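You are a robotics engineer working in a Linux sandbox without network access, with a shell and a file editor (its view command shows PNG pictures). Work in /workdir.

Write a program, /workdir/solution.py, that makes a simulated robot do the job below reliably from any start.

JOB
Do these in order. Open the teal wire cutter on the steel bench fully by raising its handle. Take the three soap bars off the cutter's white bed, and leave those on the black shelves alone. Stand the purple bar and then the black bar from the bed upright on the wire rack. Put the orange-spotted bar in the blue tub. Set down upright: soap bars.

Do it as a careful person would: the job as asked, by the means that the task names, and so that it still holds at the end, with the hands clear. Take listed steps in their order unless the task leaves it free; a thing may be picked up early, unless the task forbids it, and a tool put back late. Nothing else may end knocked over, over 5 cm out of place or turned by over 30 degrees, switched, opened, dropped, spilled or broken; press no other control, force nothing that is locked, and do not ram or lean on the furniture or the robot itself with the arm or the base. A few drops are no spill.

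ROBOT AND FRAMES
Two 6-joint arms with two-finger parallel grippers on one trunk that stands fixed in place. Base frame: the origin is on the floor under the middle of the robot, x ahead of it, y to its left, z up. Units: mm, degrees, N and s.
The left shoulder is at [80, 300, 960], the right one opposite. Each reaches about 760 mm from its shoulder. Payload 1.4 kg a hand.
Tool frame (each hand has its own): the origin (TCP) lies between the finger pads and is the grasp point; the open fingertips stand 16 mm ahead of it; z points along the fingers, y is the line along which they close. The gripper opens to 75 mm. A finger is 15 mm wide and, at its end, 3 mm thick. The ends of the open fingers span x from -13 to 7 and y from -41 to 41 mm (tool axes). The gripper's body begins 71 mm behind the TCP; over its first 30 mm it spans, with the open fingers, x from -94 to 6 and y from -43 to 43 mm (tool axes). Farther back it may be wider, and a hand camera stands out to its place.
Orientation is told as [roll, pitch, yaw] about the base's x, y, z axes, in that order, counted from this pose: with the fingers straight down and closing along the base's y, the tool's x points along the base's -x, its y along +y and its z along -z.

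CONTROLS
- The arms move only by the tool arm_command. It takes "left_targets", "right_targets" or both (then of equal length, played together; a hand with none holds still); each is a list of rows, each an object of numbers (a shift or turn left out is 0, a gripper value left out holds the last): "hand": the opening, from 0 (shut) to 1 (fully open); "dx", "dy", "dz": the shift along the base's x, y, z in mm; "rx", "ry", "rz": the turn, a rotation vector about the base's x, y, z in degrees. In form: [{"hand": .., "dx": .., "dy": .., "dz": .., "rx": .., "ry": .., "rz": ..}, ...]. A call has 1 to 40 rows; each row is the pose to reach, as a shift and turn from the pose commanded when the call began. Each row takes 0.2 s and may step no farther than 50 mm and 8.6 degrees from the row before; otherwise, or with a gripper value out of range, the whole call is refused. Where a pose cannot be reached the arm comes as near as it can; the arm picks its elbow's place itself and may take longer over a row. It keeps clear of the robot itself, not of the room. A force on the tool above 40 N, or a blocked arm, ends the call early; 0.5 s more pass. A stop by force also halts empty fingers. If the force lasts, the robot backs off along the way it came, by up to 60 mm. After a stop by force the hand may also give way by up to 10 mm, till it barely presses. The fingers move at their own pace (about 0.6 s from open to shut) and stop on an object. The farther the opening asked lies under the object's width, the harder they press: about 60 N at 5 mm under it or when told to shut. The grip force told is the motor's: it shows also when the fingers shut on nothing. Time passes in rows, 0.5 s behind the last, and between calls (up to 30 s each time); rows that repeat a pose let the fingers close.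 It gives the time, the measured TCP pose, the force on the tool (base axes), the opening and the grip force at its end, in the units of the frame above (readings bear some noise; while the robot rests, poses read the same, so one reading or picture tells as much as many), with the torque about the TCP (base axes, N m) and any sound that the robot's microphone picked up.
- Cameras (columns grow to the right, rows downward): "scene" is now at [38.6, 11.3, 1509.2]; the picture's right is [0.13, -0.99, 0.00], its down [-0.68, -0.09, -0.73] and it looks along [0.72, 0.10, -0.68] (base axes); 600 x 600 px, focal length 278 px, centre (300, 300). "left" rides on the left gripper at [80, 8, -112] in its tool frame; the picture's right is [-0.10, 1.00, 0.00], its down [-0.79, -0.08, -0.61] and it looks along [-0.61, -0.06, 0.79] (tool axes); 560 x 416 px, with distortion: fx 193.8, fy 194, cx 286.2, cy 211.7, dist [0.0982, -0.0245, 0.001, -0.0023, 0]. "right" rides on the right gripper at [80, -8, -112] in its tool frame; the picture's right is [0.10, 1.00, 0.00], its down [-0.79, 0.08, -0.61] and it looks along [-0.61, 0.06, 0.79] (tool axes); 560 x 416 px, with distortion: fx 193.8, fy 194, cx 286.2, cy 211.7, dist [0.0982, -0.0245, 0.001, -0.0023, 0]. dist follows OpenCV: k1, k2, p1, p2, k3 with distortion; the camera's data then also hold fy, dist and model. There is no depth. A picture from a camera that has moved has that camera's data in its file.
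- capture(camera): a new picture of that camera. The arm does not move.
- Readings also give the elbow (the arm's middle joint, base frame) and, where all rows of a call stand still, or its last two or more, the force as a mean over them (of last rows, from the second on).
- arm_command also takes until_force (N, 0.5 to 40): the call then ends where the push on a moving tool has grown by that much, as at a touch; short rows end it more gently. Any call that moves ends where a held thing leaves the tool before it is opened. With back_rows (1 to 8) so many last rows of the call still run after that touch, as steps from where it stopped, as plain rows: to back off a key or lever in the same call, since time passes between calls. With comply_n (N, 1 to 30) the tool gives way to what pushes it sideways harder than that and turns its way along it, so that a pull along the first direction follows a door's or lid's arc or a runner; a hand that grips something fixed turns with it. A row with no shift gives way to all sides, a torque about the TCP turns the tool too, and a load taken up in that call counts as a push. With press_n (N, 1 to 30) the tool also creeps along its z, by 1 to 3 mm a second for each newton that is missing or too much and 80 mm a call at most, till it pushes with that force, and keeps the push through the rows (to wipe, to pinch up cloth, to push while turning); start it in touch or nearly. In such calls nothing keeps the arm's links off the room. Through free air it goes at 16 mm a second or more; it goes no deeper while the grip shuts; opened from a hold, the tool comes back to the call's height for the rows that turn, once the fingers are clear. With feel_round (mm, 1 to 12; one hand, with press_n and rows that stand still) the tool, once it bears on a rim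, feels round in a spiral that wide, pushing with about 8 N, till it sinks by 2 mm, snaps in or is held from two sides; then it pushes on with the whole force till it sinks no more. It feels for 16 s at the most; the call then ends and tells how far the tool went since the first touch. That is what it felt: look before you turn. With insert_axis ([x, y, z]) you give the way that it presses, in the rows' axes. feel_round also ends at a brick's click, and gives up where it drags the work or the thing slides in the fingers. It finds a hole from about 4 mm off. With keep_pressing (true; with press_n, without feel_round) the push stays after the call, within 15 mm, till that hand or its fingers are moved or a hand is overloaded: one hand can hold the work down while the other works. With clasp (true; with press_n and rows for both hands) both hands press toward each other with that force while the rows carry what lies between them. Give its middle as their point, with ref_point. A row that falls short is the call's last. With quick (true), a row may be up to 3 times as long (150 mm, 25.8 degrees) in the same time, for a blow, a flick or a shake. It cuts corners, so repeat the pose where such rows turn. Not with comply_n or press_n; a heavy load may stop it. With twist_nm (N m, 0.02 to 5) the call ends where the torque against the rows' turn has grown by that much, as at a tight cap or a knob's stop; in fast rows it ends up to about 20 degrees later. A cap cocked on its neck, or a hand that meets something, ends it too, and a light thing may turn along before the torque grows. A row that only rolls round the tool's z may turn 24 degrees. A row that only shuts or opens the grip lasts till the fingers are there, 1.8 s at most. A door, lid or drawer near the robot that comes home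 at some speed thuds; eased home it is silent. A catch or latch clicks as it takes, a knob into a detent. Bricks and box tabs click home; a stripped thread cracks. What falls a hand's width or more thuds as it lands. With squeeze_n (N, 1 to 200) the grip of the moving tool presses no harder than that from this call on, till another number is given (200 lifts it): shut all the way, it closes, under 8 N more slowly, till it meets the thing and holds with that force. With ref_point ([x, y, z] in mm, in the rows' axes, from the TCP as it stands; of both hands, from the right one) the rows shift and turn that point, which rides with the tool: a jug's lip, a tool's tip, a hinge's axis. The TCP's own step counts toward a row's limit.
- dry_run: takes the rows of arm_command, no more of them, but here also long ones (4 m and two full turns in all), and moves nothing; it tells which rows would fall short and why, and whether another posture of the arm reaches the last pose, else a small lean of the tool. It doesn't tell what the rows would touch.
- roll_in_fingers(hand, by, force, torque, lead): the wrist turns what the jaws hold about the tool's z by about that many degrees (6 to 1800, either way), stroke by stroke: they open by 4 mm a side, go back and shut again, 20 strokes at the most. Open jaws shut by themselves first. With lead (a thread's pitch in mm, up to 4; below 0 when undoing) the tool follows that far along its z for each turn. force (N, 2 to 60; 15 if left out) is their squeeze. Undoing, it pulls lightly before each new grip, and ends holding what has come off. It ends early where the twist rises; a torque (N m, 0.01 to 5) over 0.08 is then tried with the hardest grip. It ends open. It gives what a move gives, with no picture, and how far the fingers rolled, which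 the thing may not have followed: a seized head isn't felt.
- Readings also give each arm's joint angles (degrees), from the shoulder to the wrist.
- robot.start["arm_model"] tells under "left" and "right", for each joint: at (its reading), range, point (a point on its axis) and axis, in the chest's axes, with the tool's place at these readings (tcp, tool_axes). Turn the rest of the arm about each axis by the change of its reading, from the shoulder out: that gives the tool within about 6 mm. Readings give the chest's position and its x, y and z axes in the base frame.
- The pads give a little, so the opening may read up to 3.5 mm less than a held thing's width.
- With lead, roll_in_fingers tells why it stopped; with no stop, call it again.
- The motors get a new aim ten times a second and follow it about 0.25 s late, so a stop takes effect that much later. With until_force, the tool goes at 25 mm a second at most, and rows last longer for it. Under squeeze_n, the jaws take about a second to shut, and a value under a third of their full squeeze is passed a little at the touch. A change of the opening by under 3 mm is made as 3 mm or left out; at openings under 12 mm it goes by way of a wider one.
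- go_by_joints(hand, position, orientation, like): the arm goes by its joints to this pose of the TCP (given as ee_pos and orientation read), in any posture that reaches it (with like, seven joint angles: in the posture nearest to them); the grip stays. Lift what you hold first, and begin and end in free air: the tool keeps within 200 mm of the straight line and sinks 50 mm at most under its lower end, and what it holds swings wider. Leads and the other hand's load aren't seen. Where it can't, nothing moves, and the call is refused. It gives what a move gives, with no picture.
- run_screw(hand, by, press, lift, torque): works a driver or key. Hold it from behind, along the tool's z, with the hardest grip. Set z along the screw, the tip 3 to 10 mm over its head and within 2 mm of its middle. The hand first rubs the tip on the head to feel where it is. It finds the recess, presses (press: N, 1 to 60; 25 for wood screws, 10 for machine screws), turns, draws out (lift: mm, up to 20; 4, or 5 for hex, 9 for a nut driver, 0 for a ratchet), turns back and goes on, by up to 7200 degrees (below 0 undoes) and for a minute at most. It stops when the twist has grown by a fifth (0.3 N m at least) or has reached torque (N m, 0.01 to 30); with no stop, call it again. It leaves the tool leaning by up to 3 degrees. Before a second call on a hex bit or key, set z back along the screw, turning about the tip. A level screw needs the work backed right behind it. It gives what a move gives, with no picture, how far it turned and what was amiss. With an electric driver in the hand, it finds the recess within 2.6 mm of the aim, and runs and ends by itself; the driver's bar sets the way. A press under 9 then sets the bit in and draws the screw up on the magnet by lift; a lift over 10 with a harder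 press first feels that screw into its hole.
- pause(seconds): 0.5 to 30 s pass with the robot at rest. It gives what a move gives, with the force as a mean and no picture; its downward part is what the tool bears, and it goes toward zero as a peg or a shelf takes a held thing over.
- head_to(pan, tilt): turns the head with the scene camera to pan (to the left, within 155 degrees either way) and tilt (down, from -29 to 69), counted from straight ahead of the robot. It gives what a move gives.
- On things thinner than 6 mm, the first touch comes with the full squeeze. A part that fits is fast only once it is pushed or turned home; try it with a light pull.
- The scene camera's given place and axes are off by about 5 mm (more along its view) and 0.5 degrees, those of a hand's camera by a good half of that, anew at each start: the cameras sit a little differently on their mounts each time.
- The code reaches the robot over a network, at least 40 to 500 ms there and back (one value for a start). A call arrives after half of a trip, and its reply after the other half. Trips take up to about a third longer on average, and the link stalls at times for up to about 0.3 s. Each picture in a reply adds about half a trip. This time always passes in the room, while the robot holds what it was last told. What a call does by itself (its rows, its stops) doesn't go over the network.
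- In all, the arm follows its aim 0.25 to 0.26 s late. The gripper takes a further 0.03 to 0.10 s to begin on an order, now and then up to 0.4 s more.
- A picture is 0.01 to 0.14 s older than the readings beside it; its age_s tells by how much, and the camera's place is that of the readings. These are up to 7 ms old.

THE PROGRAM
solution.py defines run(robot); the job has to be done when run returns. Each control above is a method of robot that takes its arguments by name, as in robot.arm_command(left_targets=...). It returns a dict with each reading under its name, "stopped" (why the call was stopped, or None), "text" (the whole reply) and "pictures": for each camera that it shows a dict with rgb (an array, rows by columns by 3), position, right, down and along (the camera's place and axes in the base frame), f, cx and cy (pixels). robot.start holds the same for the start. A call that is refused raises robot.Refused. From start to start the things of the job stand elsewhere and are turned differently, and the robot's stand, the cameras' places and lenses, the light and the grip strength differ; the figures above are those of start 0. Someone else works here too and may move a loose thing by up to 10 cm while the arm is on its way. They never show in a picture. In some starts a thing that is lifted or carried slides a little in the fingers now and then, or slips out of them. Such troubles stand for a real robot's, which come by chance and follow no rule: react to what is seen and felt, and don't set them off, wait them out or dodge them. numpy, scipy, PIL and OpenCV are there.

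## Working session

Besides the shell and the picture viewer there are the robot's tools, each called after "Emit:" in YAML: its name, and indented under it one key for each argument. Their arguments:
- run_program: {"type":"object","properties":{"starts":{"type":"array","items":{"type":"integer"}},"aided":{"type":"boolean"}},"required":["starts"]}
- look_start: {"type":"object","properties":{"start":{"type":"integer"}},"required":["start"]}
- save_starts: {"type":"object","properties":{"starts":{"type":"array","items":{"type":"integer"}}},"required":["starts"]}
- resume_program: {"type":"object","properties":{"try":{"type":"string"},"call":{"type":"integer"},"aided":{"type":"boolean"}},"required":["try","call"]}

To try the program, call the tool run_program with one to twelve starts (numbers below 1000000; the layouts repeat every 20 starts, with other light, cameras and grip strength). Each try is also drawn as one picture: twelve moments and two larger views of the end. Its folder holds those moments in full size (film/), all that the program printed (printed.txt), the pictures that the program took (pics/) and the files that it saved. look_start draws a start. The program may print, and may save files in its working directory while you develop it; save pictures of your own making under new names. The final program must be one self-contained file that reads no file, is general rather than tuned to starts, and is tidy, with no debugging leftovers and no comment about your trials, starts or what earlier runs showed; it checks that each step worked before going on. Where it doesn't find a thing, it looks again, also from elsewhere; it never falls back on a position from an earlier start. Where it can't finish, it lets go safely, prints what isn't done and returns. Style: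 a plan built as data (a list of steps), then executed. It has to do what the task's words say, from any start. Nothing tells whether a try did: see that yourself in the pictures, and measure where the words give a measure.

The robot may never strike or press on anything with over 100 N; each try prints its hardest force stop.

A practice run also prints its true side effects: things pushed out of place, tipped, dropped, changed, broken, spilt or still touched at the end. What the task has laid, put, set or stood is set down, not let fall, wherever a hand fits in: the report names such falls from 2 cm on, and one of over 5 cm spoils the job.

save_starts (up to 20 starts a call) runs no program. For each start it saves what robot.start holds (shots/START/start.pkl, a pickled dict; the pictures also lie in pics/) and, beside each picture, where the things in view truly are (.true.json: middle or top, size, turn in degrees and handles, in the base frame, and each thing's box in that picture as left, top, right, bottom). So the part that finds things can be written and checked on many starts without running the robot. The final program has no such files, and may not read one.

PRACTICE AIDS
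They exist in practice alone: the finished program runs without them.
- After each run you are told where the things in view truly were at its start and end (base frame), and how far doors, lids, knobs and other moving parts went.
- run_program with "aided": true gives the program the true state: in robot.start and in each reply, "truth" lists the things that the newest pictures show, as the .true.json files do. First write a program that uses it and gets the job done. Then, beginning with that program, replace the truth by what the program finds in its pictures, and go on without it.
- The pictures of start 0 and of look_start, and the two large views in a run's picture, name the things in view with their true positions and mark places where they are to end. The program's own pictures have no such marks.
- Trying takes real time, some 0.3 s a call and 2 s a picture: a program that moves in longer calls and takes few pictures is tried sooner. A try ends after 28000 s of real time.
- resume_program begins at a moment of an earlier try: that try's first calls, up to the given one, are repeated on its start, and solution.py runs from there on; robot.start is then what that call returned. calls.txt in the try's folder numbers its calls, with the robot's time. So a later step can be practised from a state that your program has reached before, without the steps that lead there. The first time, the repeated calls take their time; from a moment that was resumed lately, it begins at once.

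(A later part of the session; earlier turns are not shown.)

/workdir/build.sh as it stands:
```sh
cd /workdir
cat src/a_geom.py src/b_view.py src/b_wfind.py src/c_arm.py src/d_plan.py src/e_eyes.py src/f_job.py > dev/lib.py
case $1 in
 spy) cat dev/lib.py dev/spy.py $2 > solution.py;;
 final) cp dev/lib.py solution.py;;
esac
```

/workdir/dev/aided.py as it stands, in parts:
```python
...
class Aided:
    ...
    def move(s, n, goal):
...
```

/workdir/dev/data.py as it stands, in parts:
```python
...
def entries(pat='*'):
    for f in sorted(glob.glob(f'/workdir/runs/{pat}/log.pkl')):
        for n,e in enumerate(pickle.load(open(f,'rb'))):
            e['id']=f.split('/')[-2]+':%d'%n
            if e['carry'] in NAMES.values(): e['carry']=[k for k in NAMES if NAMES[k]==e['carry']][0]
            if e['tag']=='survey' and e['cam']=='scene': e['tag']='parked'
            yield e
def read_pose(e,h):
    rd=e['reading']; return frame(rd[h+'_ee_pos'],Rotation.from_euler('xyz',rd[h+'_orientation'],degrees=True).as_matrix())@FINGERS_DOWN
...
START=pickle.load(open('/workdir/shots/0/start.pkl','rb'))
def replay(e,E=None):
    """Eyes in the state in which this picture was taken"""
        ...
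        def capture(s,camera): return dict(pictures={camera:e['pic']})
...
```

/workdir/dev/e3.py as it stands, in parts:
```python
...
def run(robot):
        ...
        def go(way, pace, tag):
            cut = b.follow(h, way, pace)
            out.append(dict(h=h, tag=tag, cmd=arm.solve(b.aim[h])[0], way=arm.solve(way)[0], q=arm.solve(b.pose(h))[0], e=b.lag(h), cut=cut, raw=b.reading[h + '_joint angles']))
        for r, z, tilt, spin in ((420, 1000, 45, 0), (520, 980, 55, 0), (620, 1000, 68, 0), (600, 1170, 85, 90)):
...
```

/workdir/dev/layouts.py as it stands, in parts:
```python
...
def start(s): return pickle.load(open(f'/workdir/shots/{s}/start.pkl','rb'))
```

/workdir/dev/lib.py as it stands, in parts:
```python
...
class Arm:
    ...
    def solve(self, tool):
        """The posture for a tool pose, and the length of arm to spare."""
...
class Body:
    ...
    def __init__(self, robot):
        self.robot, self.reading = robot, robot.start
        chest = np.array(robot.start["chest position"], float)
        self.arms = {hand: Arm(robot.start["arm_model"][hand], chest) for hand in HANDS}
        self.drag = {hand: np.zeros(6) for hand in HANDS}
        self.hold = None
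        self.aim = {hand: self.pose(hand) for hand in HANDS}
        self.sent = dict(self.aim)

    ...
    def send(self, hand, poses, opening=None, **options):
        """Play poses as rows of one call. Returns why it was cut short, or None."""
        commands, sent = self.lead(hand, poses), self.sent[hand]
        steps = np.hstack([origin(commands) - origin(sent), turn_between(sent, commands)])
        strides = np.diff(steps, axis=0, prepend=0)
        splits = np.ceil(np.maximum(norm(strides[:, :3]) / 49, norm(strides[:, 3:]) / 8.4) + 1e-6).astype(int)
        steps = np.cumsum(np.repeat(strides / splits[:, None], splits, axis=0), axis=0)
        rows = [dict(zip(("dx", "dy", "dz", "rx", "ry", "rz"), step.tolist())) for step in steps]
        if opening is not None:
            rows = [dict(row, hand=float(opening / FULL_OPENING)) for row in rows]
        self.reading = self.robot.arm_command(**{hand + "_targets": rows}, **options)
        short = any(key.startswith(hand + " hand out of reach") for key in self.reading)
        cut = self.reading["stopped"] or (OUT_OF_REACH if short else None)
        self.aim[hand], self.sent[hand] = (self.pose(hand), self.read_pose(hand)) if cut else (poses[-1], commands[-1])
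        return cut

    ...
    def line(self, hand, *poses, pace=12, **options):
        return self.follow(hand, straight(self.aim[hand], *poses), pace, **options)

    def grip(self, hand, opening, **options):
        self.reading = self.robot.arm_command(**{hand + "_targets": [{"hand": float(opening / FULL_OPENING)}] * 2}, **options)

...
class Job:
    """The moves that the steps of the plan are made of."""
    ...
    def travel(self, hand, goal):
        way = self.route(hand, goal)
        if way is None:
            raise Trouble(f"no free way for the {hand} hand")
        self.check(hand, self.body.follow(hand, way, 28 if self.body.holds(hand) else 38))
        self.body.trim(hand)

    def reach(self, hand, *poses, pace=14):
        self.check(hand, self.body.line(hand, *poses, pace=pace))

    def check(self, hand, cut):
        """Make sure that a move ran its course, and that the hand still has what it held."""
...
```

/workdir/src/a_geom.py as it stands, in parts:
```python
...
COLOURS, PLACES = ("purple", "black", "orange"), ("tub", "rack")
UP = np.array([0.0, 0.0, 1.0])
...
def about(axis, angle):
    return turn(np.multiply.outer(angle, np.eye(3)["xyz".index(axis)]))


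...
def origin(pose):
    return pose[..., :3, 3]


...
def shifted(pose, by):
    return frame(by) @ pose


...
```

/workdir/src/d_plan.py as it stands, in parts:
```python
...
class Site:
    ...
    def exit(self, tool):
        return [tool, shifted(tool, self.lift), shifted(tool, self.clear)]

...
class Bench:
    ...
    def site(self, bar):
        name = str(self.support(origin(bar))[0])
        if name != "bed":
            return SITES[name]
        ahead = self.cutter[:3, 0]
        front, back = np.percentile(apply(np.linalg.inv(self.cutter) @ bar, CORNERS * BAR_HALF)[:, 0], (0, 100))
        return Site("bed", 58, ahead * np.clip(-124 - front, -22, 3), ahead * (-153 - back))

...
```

Emit:
run_program:
  starts: [46,57,60,29]
  aided: true

```text
start 46: the program ran to its end; ended at 270 s after 114 calls; force stops 0; side effects: none; picture: runs/018_start46/film.png
truly, at the start (base frame, mm): soap cutter handle middle [634.0, 150.0, 1054.0], turned to 50.0 degrees (shut 0.0, open 74.0); lavender soap bar middle [590.0, -14.0, 965.0], turned 88.0 degrees; wire drying rack top [508.0, -237.0, 912.0], turned -145.0 degrees; charcoal soap bar middle [555.0, 106.0, 965.0], turned 92.0 degrees; orange-spotted soap bar middle [555.0, 250.0, 965.0], turned 90.0 degrees; scrap tub middle [450.0, 460.0, 930.0], turned 90.0 degrees; alcohol spray bottle trigger middle [430.0, -559.0, 1070.0], turned to -0.0 degrees (shut 0.0, open 20.0); alcohol spray bottle middle [430.0, -590.0, 1002.0], turned -90.0 degrees; eighth wire peg middle [528.0, 213.0, 1104.0], turned to -0.0 degrees (shut 0.0, open 360.0); seventh wire peg middle [528.0, 184.0, 1104.0], turned to -0.0 degrees (shut 0.0, open 360.0); sixth wire peg middle [528.0, 155.0, 1104.0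], turned to 0.0 degrees (shut 0.0, open 360.0); fifth wire peg middle [528.0, 127.0, 1104.0], turned to 0.0 degrees (shut 0.0, open 360.0); fourth wire peg middle [528.0, 98.0, 1104.0], turned to -0.0 degrees (shut 0.0, open 360.0); wire soap cutter middle [524.0, 150.0, 922.0], turned 90.0 degrees; third wire peg middle [528.0, 70.0, 1104.0], turned to -0.0 degrees (shut 0.0, open 360.0); sponge middle [550.0, -430.0, 906.0]
truly, at the end (base frame, mm): soap cutter handle middle [709.0, 150.0, 1039.0], turned to 86.0 degrees (shut 0.0, open 74.0); lavender soap bar middle [527.0, -212.0, 953.0], turned 51.0 degrees; wire drying rack top [511.0, -238.0, 912.0], turned -145.0 degrees; charcoal soap bar middle [468.0, -255.0, 953.0], turned 36.0 degrees; orange-spotted soap bar middle [445.0, 474.0, 936.0], turned 150.0 degrees; scrap tub middle [450.0, 460.0, 930.0], turned 90.0 degrees; alcohol spray bottle trigger middle [430.0, -559.0, 1070.0], turned to -0.0 degrees (shut 0.0, open 20.0); alcohol spray bottle middle [430.0, -590.0, 1002.0], turned -90.0 degrees; soap crumb middle [426.0, 481.0, 896.0], turned -73.0 degrees; soap crumb middle [468.0, 434.0, 896.0], turned -113.0 degrees; soap crumb middle [480.0, 463.0, 896.0], turned -33.0 degrees
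truly, parts that move: soap cutter handle turns from 0 (shut) to 74 (open) degrees: 50 at the start, 49.9 to 86 on the way, 86 at the end; alcohol spray bottle trigger turns from 0 (shut) to 20 (open) degrees: -0 at the start, -0 to -0 on the way, -0 at the end; eighth wire peg turns from 0 (shut) to 360 (open) degrees: -0 at the start, -0 to -0 on the way, -0 at the end; seventh wire peg turns from 0 (shut) to 360 (open) degrees: -0 at the start, -0 to -0 on the way, -0 at the end; sixth wire peg turns from 0 (shut) to 360 (open) degrees: 0 at the start, 0 to 0 on the way, 0 at the end; fifth wire peg turns from 0 (shut) to 360 (open) degrees: 0 at the start, 0 to 0 on the way, 0 at the end; fourth wire peg turns from 0 (shut) to 360 (open) degrees: -0 at the start, -0 to -0 on the way, -0 at the end; third wire peg turns from 0 (shut) to 360 (open) degrees: -0 at the start, -0 to -0 on the way, -0 at the end
the right hand takes the purple bar to the rack
  hold 9 purple change 0.47 n 86 dz -11 tilt 4
  ahead 11 purple NONE
  down 24 lag -2,-1,-1,6,12 foot 22 tilt 5 off [-14.  -0.] price 0 tilt 0
  survey 12 purple [ 8. -1.] 1
  look 13 purple None
the left hand takes the black bar to the rack
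  hold 20 black change 0.48 n 93 dz -6 tilt 1
  ahead 22 black [ -6. -10.] 0
  down 24 lag -5,-4,-6,-2,4 foot 22 tilt 1 off [ 5. 16.] price 4 tilt 0
  survey 23 purple [ 7. -1.] 1
the left hand takes the orange bar to the tub
  hold 31 orange change 0.51 n 90 dz 2 tilt 0
  down 36 lag -1,-3,-3,-1,-2,2,8 foot 4 tilt 0 off [-6.  4.] price 14 tilt 0
  survey 34 purple [ 8. -1.] 1

start 57: the program ran to its end; ended at 287 s after 134 calls; force stops 0; side effects: none; picture: runs/018_start57/film.png
truly, at the start (base frame, mm): soap cutter handle middle [734.0, 50.0, 1054.0], turned to 50.0 degrees (shut 0.0, open 74.0); lavender soap bar middle [655.0, -106.0, 965.0], turned 88.0 degrees; charcoal soap bar middle [655.0, 6.0, 965.0], turned 92.0 degrees; orange-spotted soap bar middle [655.0, 150.0, 965.0], turned 90.0 degrees; scrap tub middle [550.0, 360.0, 930.0], turned 90.0 degrees; wire drying rack middle [494.0, -355.0, 901.0], turned 95.0 degrees; sponge middle [650.0, -530.0, 906.0]; wire soap cutter middle [624.0, 50.0, 922.0], turned 90.0 degrees
truly, at the end (base frame, mm): soap cutter handle middle [809.0, 50.0, 1039.0], turned to 86.0 degrees (shut 0.0, open 74.0); lavender soap bar middle [488.0, -296.0, 953.0], turned 95.0 degrees; wire drying rack top [494.0, -355.0, 912.0], turned 95.0 degrees; charcoal soap bar middle [499.0, -414.0, 953.0], turned 95.0 degrees; orange-spotted soap bar middle [546.0, 374.0, 936.0], turned 154.0 degrees; scrap tub middle [550.0, 360.0, 930.0], turned 90.0 degrees; alcohol spray bottle trigger middle [530.0, -659.0, 1070.0], turned to -0.0 degrees (shut 0.0, open 20.0)
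truly, parts that move: soap cutter handle turns from 0 (shut) to 74 (open) degrees: 50 at the start, 50 to 86 on the way, 86 at the end; alcohol spray bottle trigger turns from 0 (shut) to 20 (open) degrees: -0 at the start, -0 to -0 on the way, -0 at the end; tenth wire peg turns from 0 (shut) to 360 (open) degrees: -0 at the start, -0 to -0 on the way, -0 at the end; eleventh wire peg turns from 0 (shut) to 360 (open) degrees: -0 at the start, -0 to -0 on the way, -0 at the end; ninth wire peg turns from 0 (shut) to 360 (open) degrees: 0 at the start, 0 to 0 on the way, 0 at the end; eighth wire peg turns from 0 (shut) to 360 (open) degrees: -0 at the start, -0 to -0 on the way, -0 at the end; seventh wire peg turns from 0 (shut) to 360 (open) degrees: -0 at the start, -0 to -0 on the way, -0 at the end; fourth wire peg turns from 0 (shut) to 360 (open) degrees: -0 at the start, -0 to -0 on the way, -0 at the end
  survey 0 black [7. 1.] -1
  survey 3 angle 72.4 true 72.3
the right hand takes the purple bar to the rack
  hold 13 purple change 0.51 n 93 dz -5 tilt 6
  down 30 lag -1,-2,-1,1,6,13 foot 20 tilt 6 off [-2. -5.] price 0 tilt 0
the right hand takes the black bar to the rack
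  hold 23 black change 0.98 n 89 dz -9 tilt 11
  down 60 lag 3,3,1,1,1,1,1,1,2,7,13 foot 20 tilt 12 off [-1. -3.] price 2 tilt 0
the left hand takes the orange bar to the tub
  ahead 36 orange [-3.  7.] 1
  down 30 lag -4,-6,-2,-3,1,6 foot 4 tilt 1 off [-3.  7.] price 16 tilt 0

start 60: the program ran to its end; ended at 344 s after 146 calls; force stops 0; side effects: none; picture: runs/018_start60/film.png
truly, at the start (base frame, mm): soap cutter handle middle [684.0, 100.0, 1054.0], turned to 50.0 degrees (shut 0.0, open 74.0); lavender soap bar middle [623.0, -59.0, 965.0], turned -99.0 degrees; wire drying rack top [554.0, -253.0, 912.0], turned 93.0 degrees; charcoal soap bar middle [605.0, 56.0, 965.0], turned 92.0 degrees; orange-spotted soap bar middle [605.0, 200.0, 965.0], turned 90.0 degrees; scrap tub middle [500.0, 410.0, 930.0], turned 90.0 degrees; wire drying rack middle [554.0, -253.0, 901.0], turned 93.0 degrees; sponge middle [600.0, -480.0, 906.0]; eleventh wire peg middle [578.0, 248.0, 1104.0], turned to -0.0 degrees (shut 0.0, open 360.0); wire soap cutter middle [574.0, 100.0, 922.0], turned 90.0 degrees; eighth wire peg middle [578.0, 163.0, 1104.0], turned to -0.0 degrees (shut 0.0, open 360.0); alcohol spray bottle middle [480.0, -640.0, 1002.0], turned -90.0 degrees
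truly, at the end (base frame, mm): soap cutter handle middle [759.0, 100.0, 1039.0], turned to 86.0 degrees (shut 0.0, open 74.0); lavender soap bar middle [551.0, -210.0, 953.0], turned -89.0 degrees; wire drying rack top [552.0, -253.0, 912.0], turned 91.0 degrees; charcoal soap bar middle [553.0, -309.0, 953.0], turned 92.0 degrees; orange-spotted soap bar middle [491.0, 423.0, 936.0], turned 149.0 degrees; scrap tub middle [500.0, 410.0, 930.0], turned 90.0 degrees; alcohol spray bottle trigger middle [480.0, -609.0, 1070.0], turned to -0.0 degrees (shut 0.0, open 20.0); alcohol spray bottle middle [480.0, -640.0, 1002.0], turned -90.0 degrees; soap crumb middle [475.0, 432.0, 896.0], turned -73.0 degrees
truly, parts that move: soap cutter handle turns from 0 (shut) to 74 (open) degrees: 50 at the start, 50 to 86 on the way, 86 at the end; eleventh wire peg turns from 0 (shut) to 360 (open) degrees: -0 at the start, -0 to -0 on the way, -0 at the end; eighth wire peg turns from 0 (shut) to 360 (open) degrees: -0 at the start, -0 to -0 on the way, -0 at the end; ninth wire peg turns from 0 (shut) to 360 (open) degrees: 0 at the start, 0 to 0 on the way, 0 at the end; tenth wire peg turns from 0 (shut) to 360 (open) degrees: -0 at the start, -0 to -0 on the way, -0 at the end; seventh wire peg turns from 0 (shut) to 360 (open) degrees: -0 at the start, -0 to -0 on the way, -0 at the end; sixth wire peg turns from 0 (shut) to 360 (open) degrees: 0 at the start, 0 to 0 on the way, 0 at the end; second wire peg turns from 0 (shut) to 360 (open) degrees: -0 at the start, -0 to -0 on the way, -0 at the end
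  survey 0 black [18.  2.] 0
  hold 7 purple change 1.64 n 88 dz -50 tilt 24
stand the purple bar on the rack: the purple bar slid in the fingers
  MOVED lavender soap bar [614.0, -58.0, 975.0] [635.0, -61.0, 965.0] -97.0 0 survey 9
  survey 9 purple [-8.  2.] 2
the right hand takes the purple bar to the rack
  down 30 lag -0,-0,-1,-1,1,8 foot 21 tilt 2 off [-0.  1.] price 0 tilt 0
stand the black bar on the rack: the black bar slipped from the fingers
  ahead 23 black [-3. -6.] -2
the right hand takes the black bar to the rack
  ahead 30 black [ 7. -1.] 0
  down 30 lag 1,2,0,1,5,12 foot 20 tilt 8 off [-4.  0.] price 1 tilt 0
the left hand takes the orange bar to the tub
  down 36 lag 1,-1,1,-1,-1,5,10 foot 4 tilt 2 off [-8.  4.] price 15 tilt 0

start 29: the program ran to its end; ended at 253 s after 122 calls; force stops 0; side effects: none; picture: runs/018_start29/film.png
truly, at the start (base frame, mm): soap cutter handle middle [684.0, 100.0, 1054.0], turned to 50.0 degrees (shut 0.0, open 74.0); lavender soap bar middle [605.0, -56.0, 965.0], turned 88.0 degrees; wire drying rack top [524.0, -318.0, 912.0], turned -178.0 degrees; charcoal soap bar middle [605.0, 56.0, 965.0], turned 92.0 degrees; orange-spotted soap bar middle [605.0, 200.0, 965.0], turned 90.0 degrees; scrap tub middle [500.0, 410.0, 930.0], turned 90.0 degrees; wire drying rack middle [524.0, -318.0, 901.0], turned -178.0 degrees; sponge middle [600.0, -480.0, 906.0]; wire soap cutter middle [574.0, 100.0, 922.0], turned 90.0 degrees; alcohol spray bottle middle [480.0, -640.0, 1002.0], turned -90.0 degrees; alcohol spray bottle trigger middle [480.0, -609.0, 1070.0], turned to -0.0 degrees (shut 0.0, open 20.0)
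truly, at the end (base frame, mm): soap cutter handle middle [759.0, 100.0, 1039.0], turned to 86.0 degrees (shut 0.0, open 74.0); lavender soap bar middle [446.0, -315.0, 953.0], turned 30.0 degrees; wire drying rack top [524.0, -318.0, 912.0], turned -178.0 degrees; charcoal soap bar middle [567.0, -307.0, 953.0], turned 45.0 degrees; orange-spotted soap bar middle [489.0, 419.0, 936.0], turned 147.0 degrees; scrap tub middle [500.0, 410.0, 930.0], turned 90.0 degrees; alcohol spray bottle trigger middle [480.0, -609.0, 1070.0], turned to -0.0 degrees (shut 0.0, open 20.0); alcohol spray bottle middle [480.0, -640.0, 1002.0], turned -90.0 degrees
truly, parts that move: soap cutter handle turns from 0 (shut) to 74 (open) degrees: 50 at the start, 50 to 86 on the way, 86 at the end; alcohol spray bottle trigger turns from 0 (shut) to 20 (open) degrees: -0 at the start, -0 to -0 on the way, -0 at the end; ninth wire peg turns from 0 (shut) to 360 (open) degrees: 0 at the start, 0 to 0 on the way, 0 at the end; tenth wire peg turns from 0 (shut) to 360 (open) degrees: -0 at the start, -0 to -0 on the way, 0 at the end; eighth wire peg turns from 0 (shut) to 360 (open) degrees: -0 at the start, -0 to -0 on the way, -0 at the end; eleventh wire peg turns from 0 (shut) to 360 (open) degrees: -0 at the start, -0 to -0 on the way, -0 at the end; seventh wire peg turns from 0 (shut) to 360 (open) degrees: -0 at the start, -0 to -0 on the way, -0 at the end; sixth wire peg turns from 0 (shut) to 360 (open) degrees: 0 at the start, 0 to 0 on the way, 0 at the end
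  survey 0 rack [4. 6.] 0
the right hand takes the purple bar to the rack
  hold 9 purple change 0.62 n 90 dz -16 tilt 2
  ahead 11 purple [10. -2.] -2
  down 24 lag -0,-1,1,7,12 foot 22 tilt 2 off [-18.   0.] price 1 tilt 0
the right hand takes the black bar to the rack
  hold 18 black change 0.78 n 97 dz -5 tilt 1
  ahead 20 black [13. -3.] 2
  down 66 lag -4,-3,-2,-3,-1,-3,-2,-1,-2,-1,2,8 foot 22 tilt 2 off [-18.   6.] price 6 tilt 0
  look 22 black None
the left hand takes the orange bar to the tub
  down 36 lag -2,-1,-2,-2,-0,6,10 foot 4 tilt 1 off [-11.   0.] price 16 tilt 0
```

```bash
cd /workdir/dev && cat drop.py
```

```text
def run(robot):
    job = Job(robot); body, bench, eyes = job.body, job.bench, job.eyes
    rnd = np.random.default_rng(int(abs(robot.start['left_ee_pos'][0] * 1000 + robot.start['right_ee_pos'][1] * 77)))
    try:
        job.begin()
        while not job.cutter_is_open():
            job.open_cutter(); job.stand_back_and_look()
        for colour, place in (("purple", "rack"), ("black", "rack"), ("orange", "tub")):
            try:
                bench.crumbs = []
                move = job.choose_move(colour, place, None); hand = move.hand; mode = rnd.choice([0, 1, 1, 1, 2])
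                if mode == 0:
                    job.lift_out = lambda hand, bar, site: job.reach(hand, *site.exit(bar @ np.linalg.inv(body.hold.pose))[1:rnd.choice([2, 3])])
                job.pick(colour, move); job.__dict__.pop('lift_out', None)
                if mode:
                    way = job.route(hand, move.site.exit(move.spot @ np.linalg.inv(body.hold.pose))[-1]); n = len(way) if mode == 2 else int(len(way) * rnd.uniform(0.3, 0.8))
                    body.follow(hand, way[:max(n - 3, 2)], 28)
                    body.send(hand, way[[max(n - 3, 1), max(n - 2, 1), n - 1]], opening=36)
                else:
                    body.send(hand, shifted(body.aim[hand], np.array([(0, 0, 2), (0, 0, 4), (0, 0, 6)])), opening=36)
                p = origin(body.pose(hand)); body.hold = None; eyes.last_seen[colour] = p; eyes.picture(hand)
                body.line(hand, shifted(body.aim[hand], 40 * UP) @ frame((0, 0, -30))); job.park(hand); eyes.picture('scene')
                t = Spy.T[NAMES[colour]]; print(colour, mode, p.round(), t['centre'], t['yaw'], t['tilt'])
                c = apply(bench.cutter, np.array(t['centre']) - (*Spy.T['soap cutter handle']['pivot'][:2], 890))
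                bench.bars[colour] = bar_pose(*c[:2], t['foot_top_z'][0], 0)
                for away in (280, 190):
                    h = job.go_to_vantage(c + np.r_[rnd.normal(size=2) * 15, 0] + grid((-50, 50), (-50, 50), (0,)), away)
                    if h: eyes.picture(h); job.park(h)
            except Trouble as t:
                print(colour, t); job.__dict__.pop('lift_out', None); job.stand_back_and_look()
    finally:
        pickle.dump(Spy.log, open('log.pkl', 'wb'))
```

```bash
cd /workdir/dev && cat > drop2.py <<'E'


_set2 = Job.set_down
_state = {}
def _dropping(job, colour, move):
    body, hand = job.body, move.hand
    if not _state:
        rnd = np.random.default_rng(int(abs(body.robot.start['left_ee_pos'][0] * 1000 + body.robot.start['right_ee_pos'][1] * 77)))
        _state.update(colour=rnd.choice(COLOURS), mode=rnd.choice(['spot', 'spot', 'drawn']), side=rnd.choice([-1, 1]), done=False)
    if colour != _state['colour'] or _state['done']:
        return _set2(job, colour, move)
    _state['done'] = True
    if _state['mode'] == 'spot':
        tool = move.spot @ np.linalg.inv(body.hold.pose)
        job.travel(hand, move.site.exit(tool)[-1])
        up = 12 if move.site.name != 'tub' else 50
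        job.reach(hand, shifted(move.spot @ about('x', 27 * _state['side']) @ np.linalg.inv(body.hold.pose), up * UP))
    else:
        job.reach(hand, body.aim[hand] @ body.hold.pose @ about('x', 22 * _state['side']) @ np.linalg.inv(body.hold.pose))
    body.grip(hand, 75); body.line(hand, shifted(body.aim[hand], 45 * UP), pace=30); body.grip(hand, 0)
    print('  DROPPED', _state)
    job.check(hand, None)
Job.set_down = _dropping
E
cd .. && sh build.sh spy dev/drop2.py
```

```text
(no output)
```

Emit:
run_program:
  starts: [62,64,65,68]
  aided: true

```text
start 62: the program ran to its end; ended at 286 s after 72 calls; force stops 0; side effects: lavender tipped; lavender was dropped, not set down; lavender soap bar was let fall 10 cm into its place; picture: runs/019_start62/film.png
truly, at the start (base frame, mm): soap cutter handle middle [734.0, -50.0, 1054.0], turned to 50.0 degrees (shut 0.0, open 74.0); lavender soap bar middle [655.0, -206.0, 965.0], turned 88.0 degrees; charcoal soap bar middle [655.0, -94.0, 965.0], turned 92.0 degrees; orange-spotted soap bar middle [655.0, 50.0, 965.0], turned 90.0 degrees; scrap tub middle [550.0, 260.0, 930.0], turned 90.0 degrees; wire drying rack middle [566.0, -427.0, 901.0], turned -78.0 degrees; wire soap cutter middle [624.0, -50.0, 922.0], turned 90.0 degrees
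truly, at the end (base frame, mm): soap cutter handle middle [809.0, -50.0, 1039.0], turned to 86.0 degrees (shut 0.0, open 74.0); lavender soap bar middle [541.0, -133.0, 904.0], turned -104.0 degrees; wire drying rack top [566.0, -427.0, 912.0], turned -78.0 degrees; charcoal soap bar middle [655.0, -95.0, 965.0], turned 92.0 degrees; orange-spotted soap bar middle [655.0, 50.0, 965.0], turned 90.0 degrees; scrap tub middle [550.0, 260.0, 930.0], turned 90.0 degrees
truly, parts that move: soap cutter handle turns from 0 (shut) to 74 (open) degrees: 50 at the start, 50 to 86 on the way, 86 at the end; alcohol spray bottle trigger turns from 0 (shut) to 20 (open) degrees: -0 at the start, -0 to -0 on the way, -0 at the end; second wire peg turns from 0 (shut) to 360 (open) degrees: -0 at the start, -0 to -0 on the way, -0 at the end; first wire peg turns from 0 (shut) to 360 (open) degrees: 0 at the start, 0 to 0 on the way, -0 at the end; third wire peg turns from 0 (shut) to 360 (open) degrees: -0 at the start, -0 to -0 on the way, -0 at the end; fourth wire peg turns from 0 (shut) to 360 (open) degrees: -0 at the start, -0 to -0 on the way, -0 at the end; fifth wire peg turns from 0 (shut) to 360 (open) degrees: 0 at the start, 0 to 0 on the way, 0 at the end; seventh wire peg turns from 0 (shut) to 360 (open) degrees: -0 at the start, -0 to -0 on the way, -0 at the end
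  survey 0 black [8. 0.] 2
open the cutter: the fingers did not close on the handle
  survey 3 angle 52.9 true 53.0
the right hand takes the purple bar to the rack
  DROPPED {'colour': np.str_('purple'), 'mode': np.str_('drawn'), 'side': np.int64(1), 'done': True}
stand the purple bar on the rack: the purple bar slipped from the fingers
  MOVED lavender soap bar [655.0, -207.0, 1017.0] [541.0, -133.0, 904.0] -104.0 90 survey 11
  survey 11 purple [2. 2. 0.] tilt 90 believed z [0.2 1.  0. ]
  look 12 purple purple [-2. -0.  0.] tilt 90 believed z [0.2 1.  0. ]
  survey 14 purple [0. 3. 1.] tilt 90 believed z [0.2 1.  0. ]
stand the purple bar on the rack: no way to move the purple bar
  survey 15 purple [1. 2. 1.] tilt 90 believed z [0.2 1.  0. ]
stand the purple bar on the rack: no way to move the purple bar
  survey 16 purple [1. 2. 1.] tilt 90 believed z [0.2 1.  0. ]
stand the purple bar on the rack: no way to move the purple bar
  survey 17 purple [1. 3. 1.] tilt 90 believed z [0.2 1.  0. ]
stand the purple bar on the rack: no way to move the purple bar
  survey 18 purple [1. 2. 1.] tilt 90 believed z [0.2 1.  0. ]
stand the purple bar on the rack: no way to move the purple bar
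  survey 19 purple [1. 2. 1.] tilt 90 believed z [0.2 1.  0. ]
stand the purple bar on the rack: no way to move the purple bar
  survey 20 purple [2. 4. 1.] tilt 90 believed z [0.2 1.  0. ]
stand the purple bar on the rack: no way to move the purple bar
  survey 21 purple [1. 3. 1.] tilt 90 believed z [0.2 1.  0. ]
stand the purple bar on the rack: no way to move the purple bar
  survey 22 purple [1. 2. 1.] tilt 90 believed z [0.2 1.  0. ]
stand the purple bar on the rack: no way to move the purple bar
  survey 23 purple [1. 2. 1.] tilt 90 believed z [0.2 1.  0. ]
stand the purple bar on the rack: no way to move the purple bar
  survey 24 purple [2. 2. 1.] tilt 90 believed z [0.2 1.  0. ]
not done: stand the purple bar on the rack
not done: stand the black bar on the rack
not done: stand the orange-spotted bar in the tub

start 64: the program ran to its end; ended at 285 s after 133 calls; force stops 0; side effects: none; picture: runs/019_start64/film.png
truly, at the start (base frame, mm): soap cutter handle middle [734.0, 50.0, 1054.0], turned to 50.0 degrees (shut 0.0, open 74.0); lavender soap bar middle [655.0, -106.0, 965.0], turned 88.0 degrees; wire drying rack top [522.0, -299.0, 912.0], turned -90.0 degrees; charcoal soap bar middle [655.0, 6.0, 965.0], turned 92.0 degrees; orange-spotted soap bar middle [655.0, 150.0, 965.0], turned 90.0 degrees; scrap tub middle [550.0, 360.0, 930.0], turned 90.0 degrees; wire drying rack middle [522.0, -299.0, 901.0], turned -90.0 degrees; sponge middle [650.0, -530.0, 906.0]; wire soap cutter middle [624.0, 50.0, 922.0], turned 90.0 degrees
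truly, at the end (base frame, mm): soap cutter handle middle [809.0, 50.0, 1039.0], turned to 86.0 degrees (shut 0.0, open 74.0); lavender soap bar middle [532.0, -229.0, 953.0], turned 91.0 degrees; wire drying rack top [522.0, -299.0, 912.0], turned -90.0 degrees; charcoal soap bar middle [522.0, -354.0, 953.0], turned 90.0 degrees; orange-spotted soap bar middle [539.0, 368.0, 936.0], turned 150.0 degrees; scrap tub middle [550.0, 360.0, 930.0], turned 90.0 degrees
truly, parts that move: soap cutter handle turns from 0 (shut) to 74 (open) degrees: 50 at the start, 50 to 86 on the way, 86 at the end; alcohol spray bottle trigger turns from 0 (shut) to 20 (open) degrees: -0 at the start, -0 to -0 on the way, -0 at the end; soap box flap turns from 0 (shut) to 135 (open) degrees: 135 at the start, 135 to 135 on the way, 135 at the end; ninth wire peg turns from 0 (shut) to 360 (open) degrees: 0 at the start, 0 to 0 on the way, 0 at the end; tenth wire peg turns from 0 (shut) to 360 (open) degrees: -0 at the start, -0 to -0 on the way, -0 at the end; eighth wire peg turns from 0 (shut) to 360 (open) degrees: -0 at the start, -0 to -0 on the way, -0 at the end; eleventh wire peg turns from 0 (shut) to 360 (open) degrees: -0 at the start, -0 to -0 on the way, -0 at the end; seventh wire peg turns from 0 (shut) to 360 (open) degrees: -0 at the start, -0 to -0 on the way, -0 at the end
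  survey 0 black [18.  2.] -0
the right hand takes the purple bar to the rack
  DROPPED {'colour': np.str_('purple'), 'mode': np.str_('spot'), 'side': np.int64(1), 'done': True}
stand the purple bar on the rack: the purple bar slipped from the fingers
  MOVED lavender soap bar [655.0, -110.0, 1023.0] [532.0, -229.0, 953.0] 91.0 0 survey 9
  look 10 purple None
  hold 15 black change 2.57 n 91 dz -46 tilt 1
stand the black bar on the rack: the black bar slid in the fingers
the right hand takes the black bar to the rack
  ahead 25 black [10.  0.] -1
  down 30 lag -0,-1,-0,-1,5,11 foot 21 tilt 4 off [-2.  2.] price 2 tilt 0
the left hand takes the orange bar to the tub
  hold 34 orange change 0.52 n 84 dz -2 tilt 3
  down 30 lag -2,-3,-1,-2,3,9 foot 4 tilt 4 off [-10.   2.] price 17 tilt 0

start 65: the program ran to its end; ended at 1289 s after 396 calls; force stops 0; side effects: lavender tipped; lavender on the floor; lavender was dropped, not set down; lavender soap bar was let fall 93 cm into its place; picture: runs/019_start65/film.png
truly, at the start (base frame, mm): soap cutter handle middle [684.0, 0.0, 1054.0], turned to 50.0 degrees (shut 0.0, open 74.0); lavender soap bar middle [605.0, -156.0, 965.0], turned 88.0 degrees; wire drying rack top [527.0, -344.0, 912.0], turned -156.0 degrees; charcoal soap bar middle [605.0, -44.0, 965.0], turned 92.0 degrees; orange-spotted soap bar middle [605.0, 100.0, 965.0], turned 90.0 degrees; scrap tub middle [500.0, 310.0, 930.0], turned 90.0 degrees; wire drying rack middle [527.0, -344.0, 901.0], turned -156.0 degrees; sponge middle [600.0, -580.0, 906.0]; wire soap cutter middle [574.0, 0.0, 922.0], turned 90.0 degrees
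truly, at the end (base frame, mm): soap cutter handle middle [759.0, 0.0, 1039.0], turned to 86.0 degrees (shut 0.0, open 74.0); wire drying rack top [527.0, -344.0, 912.0], turned -156.0 degrees; charcoal soap bar middle [605.0, -45.0, 965.0], turned 92.0 degrees; orange-spotted soap bar middle [605.0, 100.0, 965.0], turned 90.0 degrees; scrap tub middle [500.0, 310.0, 930.0], turned 90.0 degrees; soap crumb middle [382.0, 244.0, 891.0], turned 170.0 degrees; alcohol spray bottle trigger middle [480.0, -709.0, 1070.0], turned to -0.0 degrees (shut 0.0, open 20.0); alcohol spray bottle middle [480.0, -740.0, 1002.0], turned -90.0 degrees
truly, parts that move: soap cutter handle turns from 0 (shut) to 74 (open) degrees: 50 at the start, 50 to 86 on the way, 86 at the end; alcohol spray bottle trigger turns from 0 (shut) to 20 (open) degrees: -0 at the start, -0 to -0 on the way, -0 at the end; tenth wire peg turns from 0 (shut) to 360 (open) degrees: -0 at the start, -0 to -0 on the way, -0 at the end; eleventh wire peg turns from 0 (shut) to 360 (open) degrees: -0 at the start, -0 to -0 on the way, -0 at the end; ninth wire peg turns from 0 (shut) to 360 (open) degrees: 0 at the start, 0 to 0 on the way, 0 at the end; eighth wire peg turns from 0 (shut) to 360 (open) degrees: -0 at the start, -0 to -0 on the way, -0 at the end; seventh wire peg turns from 0 (shut) to 360 (open) degrees: -0 at the start, -0 to -0 on the way, -0 at the end; third wire peg turns from 0 (shut) to 360 (open) degrees: -0 at the start, -0 to -0 on the way, -0 at the end
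le NONE
  survey 31 purple NONE
  survey 32 purple NONE
  look 33 purple purple NONE
  look 34 purple purple NONE
  look 35 purple purple NONE
  look 36 purple purple NONE
  look 37 purple purple NONE
  look 38 purple purple NONE
  survey 39 purple NONE
  survey 40 purple NONE
  survey 41 purple NONE
  survey 42 purple NONE
  look 43 purple purple NONE
  look 44 purple purple NONE
  look 45 purple purple NONE
  look 46 purple purple NONE
  look 47 purple purple NONE
  look 48 purple purple NONE
  survey 49 purple NONE
  survey 50 purple NONE
  survey 51 purple NONE
  survey 52 purple NONE
  look 53 purple purple NONE
  look 54 purple purple NONE
  look 55 purple purple NONE
  look 56 purple purple NONE
  look 57 purple purple NONE
  look 58 purple purple NONE
  survey 59 purple NONE
  survey 60 purple NONE
  survey 61 purple NONE
  survey 62 purple NONE
  look 63 purple purple NONE
  look 64 purple purple NONE
  look 65 purple purple NONE
  look 66 purple purple NONE
  look 67 purple purple NONE
  look 68 purple purple NONE
  survey 69 purple NONE
  survey 70 purple NONE
  survey 71 purple NONE
  survey 72 purple NONE
  look 73 purple purple NONE
  look 74 purple purple NONE
  look 75 purple purple NONE
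  look 76 purple purple NONE
  look 77 purple purple NONE
  look 78 purple purple NONE
  survey 79 purple NONE
  survey 80 purple NONE
  survey 81 purple NONE
  survey 82 purple NONE
  look 83 purple purple NONE
  look 84 purple purple NONE
  look 85 purple purple NONE
  look 86 purple purple NONE
  look 87 purple purple NONE
  look 88 purple purple NONE
  survey 89 purple NONE
  survey 90 purple NONE
  survey 91 purple NONE
  survey 92 purple NONE
  look 93 purple purple NONE
  look 94 purple purple NONE
  look 95 purple purple NONE
  look 96 purple purple NONE
  look 97 purple purple NONE
  look 98 purple purple NONE
  survey 99 purple NONE
  survey 100 purple NONE
  survey 101 purple NONE
  survey 102 purple NONE
  look 103 purple purple NONE
  look 104 purple purple NONE
  look 105 purple purple NONE
  look 106 purple purple [213. 521. 890.] tilt 90 believed z [-0.  1.  0.]
  survey 108 purple [198. 505. 891.] tilt 90 believed z [ 0.1 -1.  -0. ]
  ahead 109 purple NONE
stand the purple bar on the rack: the hand's camera does not show the purple bar
  survey 110 purple [198. 505. 891.] tilt 90 believed z [ 0.1 -1.  -0. ]
not done: stand the purple bar on the rack
not done: stand the black bar on the rack
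not done: stand the orange-spotted bar in the tub

start 68: the program ran to its end; ended at 829 s after 436 calls; force stops 0; side effects: charcoal was dropped, not set down; charcoal soap bar was let fall 5 cm into its place; picture: runs/019_start68/film.png
truly, at the start (base frame, mm): soap cutter handle middle [684.0, 200.0, 1054.0], turned to 50.0 degrees (shut 0.0, open 74.0); lavender soap bar middle [605.0, 44.0, 965.0], turned 88.0 degrees; wire drying rack top [546.0, -221.0, 912.0], turned 155.0 degrees; charcoal soap bar middle [605.0, 156.0, 965.0], turned 92.0 degrees; orange-spotted soap bar middle [605.0, 300.0, 965.0], turned 90.0 degrees; scrap tub middle [500.0, 510.0, 930.0], turned 90.0 degrees; soap crumb middle [382.0, 444.0, 891.0], turned 170.0 degrees; wire drying rack middle [546.0, -221.0, 901.0], turned 155.0 degrees; sponge middle [600.0, -380.0, 906.0]; alcohol spray bottle middle [480.0, -540.0, 1002.0], turned -90.0 degrees; wire soap cutter middle [574.0, 200.0, 922.0], turned 90.0 degrees; alcohol spray bottle trigger middle [480.0, -509.0, 1070.0], turned to -0.0 degrees (shut 0.0, open 20.0)
truly, at the end (base frame, mm): soap cutter handle middle [759.0, 200.0, 1039.0], turned to 86.0 degrees (shut 0.0, open 74.0); lavender soap bar middle [563.0, -231.0, 953.0], turned 155.0 degrees; charcoal soap bar middle [476.0, -201.0, 953.0], turned 7.0 degrees; orange-spotted soap bar middle [605.0, 300.0, 965.0], turned 90.0 degrees; scrap tub middle [500.0, 510.0, 930.0], turned 90.0 degrees; alcohol spray bottle middle [480.0, -540.0, 1002.0], turned -90.0 degrees; alcohol spray bottle trigger middle [480.0, -509.0, 1070.0], turned to -0.0 degrees (shut 0.0, open 20.0)
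truly, parts that move: soap cutter handle turns from 0 (shut) to 74 (open) degrees: 50 at the start, 50 to 86 on the way, 86 at the end; alcohol spray bottle trigger turns from 0 (shut) to 20 (open) degrees: -0 at the start, -0 to -0 on the way, -0 at the end; sixth wire peg turns from 0 (shut) to 360 (open) degrees: 0 at the start, 0 to 0 on the way, 0 at the end; seventh wire peg turns from 0 (shut) to 360 (open) degrees: -0 at the start, -0 to -0 on the way, -0 at the end; fifth wire peg turns from 0 (shut) to 360 (open) degrees: 0 at the start, 0 to 0 on the way, 0 at the end; eighth wire peg turns from 0 (shut) to 360 (open) degrees: -0 at the start, -0 to -0 on the way, -0 at the end; fourth wire peg turns from 0 (shut) to 360 (open) degrees: -0 at the start, -0 to -0 on the way, -0 at the end; third wire peg turns from 0 (shut) to 360 (open) degrees: -0 at the start, -0 to -0 on the way, -0 at the end
dtype.type(ret / rcount)
  ahead 24 orange NONE
stand the orange-spotted bar in the tub: the hand's camera does not show the orange bar
  look 26 orange None
  ahead 28 orange NONE
  ahead 29 orange NONE
  ahead 30 orange NONE
stand the orange-spotted bar in the tub: the fingers did not close on the orange bar
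  survey 31 purple [7. 1.] 8
  look 32 orange None
  ahead 34 orange NONE
  ahead 35 orange NONE
  ahead 36 orange NONE
stand the orange-spotted bar in the tub: the fingers did not close on the orange bar
  survey 37 orange NONE
  survey 38 orange NONE
  survey 39 orange NONE
  survey 40 orange NONE
  look 41 orange orange NONE
  look 42 orange orange NONE
  look 43 orange orange NONE
  look 44 orange orange NONE
  look 45 orange orange NONE
  look 46 orange orange NONE
  survey 47 purple [7. 0.] 8|orange NONE
  survey 48 purple [7. 0.] 8|orange NONE
  survey 49 purple [7. 0.] 8|orange NONE
  survey 50 purple [7. 0.] 8|orange NONE
  look 51 orange orange NONE
  look 52 orange orange NONE
  look 53 orange orange NONE
  look 54 orange orange NONE
  look 55 orange orange NONE
  look 56 orange orange NONE
  survey 57 orange NONE
  survey 58 orange NONE
  survey 59 orange NONE
  survey 60 orange NONE
  look 61 orange orange NONE
  look 62 orange orange NONE
  look 63 orange orange NONE
  look 64 orange orange NONE
  look 65 orange orange NONE
  look 66 orange orange NONE
  survey 67 purple [7. 1.] 8|orange NONE
  survey 68 purple [7. 1.] 8|orange NONE
  survey 69 purple [7. 1.] 8|orange NONE
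  survey 70 purple [7. 1.] 8|orange NONE
  look 71 orange orange NONE
  look 72 orange orange NONE
  look 73 orange orange NONE
  look 74 orange orange NONE
  look 75 orange orange NONE
  look 76 orange orange NONE
  survey 77 purple [8. 1.] 9|orange NONE
  survey 78 purple [8. 1.] 9|orange NONE
  survey 79 purple [8. 1.] 9|orange NONE
  survey 80 purple [8. 1.] 9|orange NONE
  look 81 orange orange NONE
  look 82 orange orange NONE
  look 83 orange orange NONE
  look 84 orange orange NONE
  look 85 orange orange NONE
  look 86 orange orange NONE
  survey 87 purple [8. 1.] 9|orange NONE
  survey 88 purple [8. 1.] 9|orange NONE
  survey 89 purple [8. 1.] 9|orange NONE
  survey 90 purple [8. 1.] 9|orange NONE
  look 91 orange orange NONE
  look 92 orange orange NONE
  look 93 orange orange NONE
  look 94 orange orange NONE
  look 95 orange orange NONE
  look 96 orange orange NONE
  survey 97 purple [7. 0.] 8|orange NONE
not done: stand the orange-spotted bar in the tub
```

```bash
cd /workdir && head -22 runs/019_start68/printed.txt | cut -c1-200; cd dev; OMP_NUM_THREADS=1 python - <<'E'
from data import *
L=list(entries('019_start68'))
for e in L[14:31]:
    h='left'; print(e['id'][-3:],e['tag'],e['cam'],e['reading'][h+'_ee_pos'],origin(e['aim'][h]),e['offsets'][h],e['reading'][h+'_grip_width'],e['reading']['stopped'])
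E
```

```text
  ahead 4 purple [-8.  1.] 4
  ahead 5 purple [-8.  1.] 3
the right hand takes the purple bar to the rack
  hold 10 purple change 0.56 n 98 dz 2 tilt 1
  down 36 lag -2,0,-0,-1,-0,5,11 foot 22 tilt 3 off [-4. -4.] price 5 tilt 0
the left hand takes the black bar to the rack
  DROPPED {'colour': np.str_('black'), 'mode': np.str_('spot'), 'side': np.int64(-1), 'done': True}
  survey 18 purple [7. 1.] 5
the left hand takes the black bar to the rack
stand the black bar on the rack: the black bar slipped from the fingers
  MOVED charcoal soap bar [453.0, -180.0, 966.0] [476.0, -201.0, 953.0] 7.0 0 survey 19
  survey 19 purple [9. 0.] 8
  look 20 black None
numpy/_core/fromnumeric.py:3860: RuntimeWarning: Mean of empty slice.
  return _methods._mean(a, axis=axis, dtype=dtype,
numpy/_core/_methods.py:144: RuntimeWarning: invalid value encountered in divide
  ret = ret.dtype.type(ret / rcount)
  ahead 24 orange NONE
stand the orange-spotted bar in the tub: the hand's camera does not show the orange bar
  look 26 orange None
  ahead 28 orange NONE
  ahead 29 orange NONE
:14 home_in left [526.9, 153.8, 1002.0] [522.4 147.8 996.4] [-0.4 -0.1  0.5  1.   0.9 -1.7] 74.5 None
:15 home_in left [577.8, 151.8, 985.4] [565.9 152.4 981.3] [-0.1 -1.5  0.5  3.   0.8 -1.1] 74.5 None
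:16 lift_out left [612.3, 153.0, 974.3] [602.6 151.1 966.3] [-0.4 -0.7  0.4  2.   0.2 -1.2] 27.3 None
:17 lift_out left [612.9, 152.9, 1031.7] [ 604.8  150.7 1026.7] [-0.4 -0.7  0.4  2.   0.2 -1.2] 27.3 None
:18 parked scene [464.0, -172.9, 990.2] [ 470.6 -187.4 1011.1] [-0.5  0.4 -0.1  0.9 -0.2 -1. ] 27.3 None
:19 parked scene [596.0, 173.1, 1090.7] [ 594.1  168.1 1076.8] [-0.5  0.4 -0.1  0.9 -0.2 -1. ] 74.9 None
:20 look_at right [596.1, 173.2, 1090.7] [ 594.1  168.1 1076.8] [-0.5  0.4 -0.1  0.9 -0.2 -1. ] 74.9 None
:21 parked scene [165.8, 792.2, 1104.9] [ 170.   788.9 1100.1] [-0.5  0.4 -0.1  0.9 -0.2 -1. ] 74.9 None
:22 look_into_tub left [166.7, 791.4, 1104.8] [ 170.9  788.1 1100. ] [-0.5  0.4 -0.1  0.9 -0.2 -1. ] 74.9 None
:23 parked scene [165.0, 791.2, 1108.4] [ 169.2  787.9 1103.5] [-0.5  0.4 -0.1  0.9 -0.2 -1. ] 74.9 None
:24 home_in left [172.4, 788.0, 1113.6] [ 176.6  784.7 1108.7] [-0.5  0.4 -0.1  0.9 -0.2 -1. ] 74.9 None
:25 parked scene [172.2, 787.7, 1112.9] [ 176.4  784.4 1108. ] [-0.5  0.4 -0.1  0.9 -0.2 -1. ] 74.9 None
:26 look_at left [200.2, 777.7, 1119.9] [ 204.1  774.2 1115. ] [-0.5  0.4 -0.1  0.9 -0.2 -1. ] 74.9 None
:27 parked scene [198.7, 779.2, 1117.8] [ 202.6  775.7 1112.9] [-0.5  0.4 -0.1  0.9 -0.2 -1. ] 74.9 None
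:28 home_in left [198.9, 778.4, 1121.1] [ 202.8  774.9 1116.2] [-0.5  0.4 -0.1  0.9 -0.2 -1. ] 74.9 None
:29 home_in left [201.2, 778.8, 1114.0] [ 205.1  775.2 1109.1] [-0.5  0.4 -0.1  0.9 -0.2 -1. ] 74.9 None
:30 home_in left [201.9, 778.0, 1116.5] [ 205.8  774.4 1111.6] [-0.5  0.4 -0.1  0.9 -0.2 -1. ] 74.9 None
```

```bash
cd /workdir/dev; OMP_NUM_THREADS=1 python - <<'E'
from data import *
L=list(entries('019_start68'))
body=replay(L[0]).body; arm=body.arms['left']
print(arm.limits)
for e in [L[i] for i in (17,18,19,21,22,24,26,28)]:
    h='left'; r=e['reading']; print(e['id'][-3:],r[h+'_joint angles'],arm.solve(read_pose(e,h)),{k:v for k,v in r.items() if 'reach' in k or 'note' in k})
print([k for k in L[22]['reading']])
print(START['arm_model']['left']['range'],START['arm_model']['left']['at'])
E
sed -n 68,112p ../runs/019_start68/calls.txt | tr '\n' ';' | sed 's/arm_command/a/g;s/capture/c/g'
```

```text
(array([-173. ,  -88. ,  -11.7,  -74.2,  -88. , -118. ]), array([148. , 118. , 161.3, 101.8,  88. , 118. ]))
:17 [20.0, 23.8, 0.0, 87.7, 3.1, 110.0, 8.3] (array([-20. ,  23.8,  73.9,  16.9, -19.9,  -8.3]), np.float64(103.74338946249361)) {}
:18 [37.4, 68.7, 0.0, 15.7, 46.8, 37.1, -3.8] (array([-37.3,  67.8,   3.9,  59.5,  52.9,   3.8]), np.float64(0.2930919914407468)) {}
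:19 [6.6, 56.8, 0.0, 1.7, 77.3, 62.8, -16.9] (array([-6.6, 44.9, 12.3, 78.6, 27.2, 16.9]), np.float64(2.9838837956731368)) {}
:21 [-77.7, 51.2, 0.0, 2.3, 87.7, 90.4, 0.1] (array([77.7, 39.9, 11.7, 89.5, -0.4, -0.1]), np.float64(2.6856355879980356)) {'left hand out of reach, approached as far as the arm can': 'row 1 (row 1: joint 3, 4 at its end (1 is at the shoulder); short by 18.0 mm and 1.0 degrees)'}
:22 [-77.6, 51.2, 0.0, 2.1, 87.9, 90.4, 0.1] (array([77.6, 39.8, 11.9, 89.6, -0.4, -0.1]), np.float64(2.7663397401410066)) {'left hand out of reach, approached as far as the arm can': 'row 1 (row 1: joint 3, 4 at its end (1 is at the shoulder); short by 16.0 mm and 2.0 degrees)'}
:24 [-77.1, 50.1, 0.0, 2.5, 87.6, 90.0, -0.1] (array([77. , 39. , 11.3, 89.7,  0. ,  0. ]), np.float64(2.5284442427621343)) {'left hand out of reach, approached as far as the arm can': 'row 1 (row 1: joint 3, 4 at its end (1 is at the shoulder); short by 8.0 mm and 2.0 degrees)'}
:26 [-73.1, 49.8, 0.0, 1.3, 88.3, 91.0, -2.9] (array([73.1, 37.7, 12.4, 89.3, -0.9,  3. ]), np.float64(3.0404704196954526)) {'left hand out of reach, approached as far as the arm can': 'row 2 (row 2: joint 3, 4 at its end (1 is at the shoulder); short by 23.0 mm and 5.0 degrees)'}
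:28 [-73.2, 49.6, 0.0, 1.5, 88.0, 90.9, -2.8] (array([73.2, 37.4, 12.7, 89. , -1. ,  2.8]), np.float64(3.175479280310242)) {'left hand out of reach, approached as far as the arm can': 'row 1 (row 1: joint 3, 4 at its end (1 is at the shoulder); short by 21.0 mm and 1.0 degrees)'}
['stopped', 'clock', 'left_ee_pos', 'left_orientation', 'left_wrist_force', 'left_wrist_torque', 'left_grip_width', 'left_finger_force', 'left_joint angles', 'left_elbow', 'left hand out of reach, approached as far as the arm can', 'right_ee_pos', 'right_orientation', 'right_wrist_force', 'right_wrist_torque', 'right_grip_width', 'right_finger_force', 'right_joint angles', 'right_elbow', "left joints allow a turn about the tool's z of", 'chest position', 'chest axes', 'head pan, tilt', 'stops so far']
[[-148.0, 173.0], [-88.0, 118.0], [0.0, 0.0], [2.0, 175.0], [-88.0, 88.0], [2.0, 178.0], [-118.0, 118.0]] [-0.26, 7.93, 0.0, 118.33, 53.74, 90.29, -0.27]
68 153.9 s a;69 155.9 s a;70 156.1 s c;71 164.0 s a;72 165.8 s a;73 167.7 s a;74 169.2 s a;75 170.7 s a;76 172.2 s a;77 172.3 s c;78 182.9 s a;79 186.2 s a;80 186.3 s c;81 192.8 s a;82 196.1 s a;83 198.2 s a;84 203.4 s a;85 204.4 s a;86 205.3 s a;87 206.3 s a;88 206.4 s c;89 215.6 s a;90 215.8 s c;91 216.9 s a;92 217.9 s a;93 218.8 s a;94 219.8 s a;95 220.8 s a;96 221.7 s a;97 222.7 s a;98 224.3 s a;99 224.5 s c;100 234.8 s a;101 234.9 s c;102 236.2 s a;103 237.2 s a;104 238.1 s a;105 239.1 s a;106 239.3 s c;107 248.5 s a;108 248.7 s c;109 251.4 s a;110 252.3 s a;111 253.3 s a;112 254.2 s a;
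```

```bash
cd /workdir && sed -n 8,16p runs/019_start62/calls.txt | tr '\n' ';' && cat > solution.py <<'E'
def run(robot):
    r = robot.start
    print({k: v for k, v in r.items() if k.endswith(('grip_width', 'ee_pos', 'orientation', 'finger_force', 'stopped'))})
    r = robot.pause(seconds=1.5)
    print({k: v for k, v in r.items() if k.endswith(('grip_width', 'ee_pos', 'finger_force'))})
    robot.capture(camera='left'); robot.capture(camera='right'); robot.capture(camera='scene')
E
```

```text
8 27.3 s arm_command;9 27.6 s capture;10 29.8 s arm_command;11 30.1 s capture;12 32.6 s arm_command;13 34.1 s arm_command;14 35.7 s arm_command;15 37.7 s arm_command;16 41.4 s arm_command;
```

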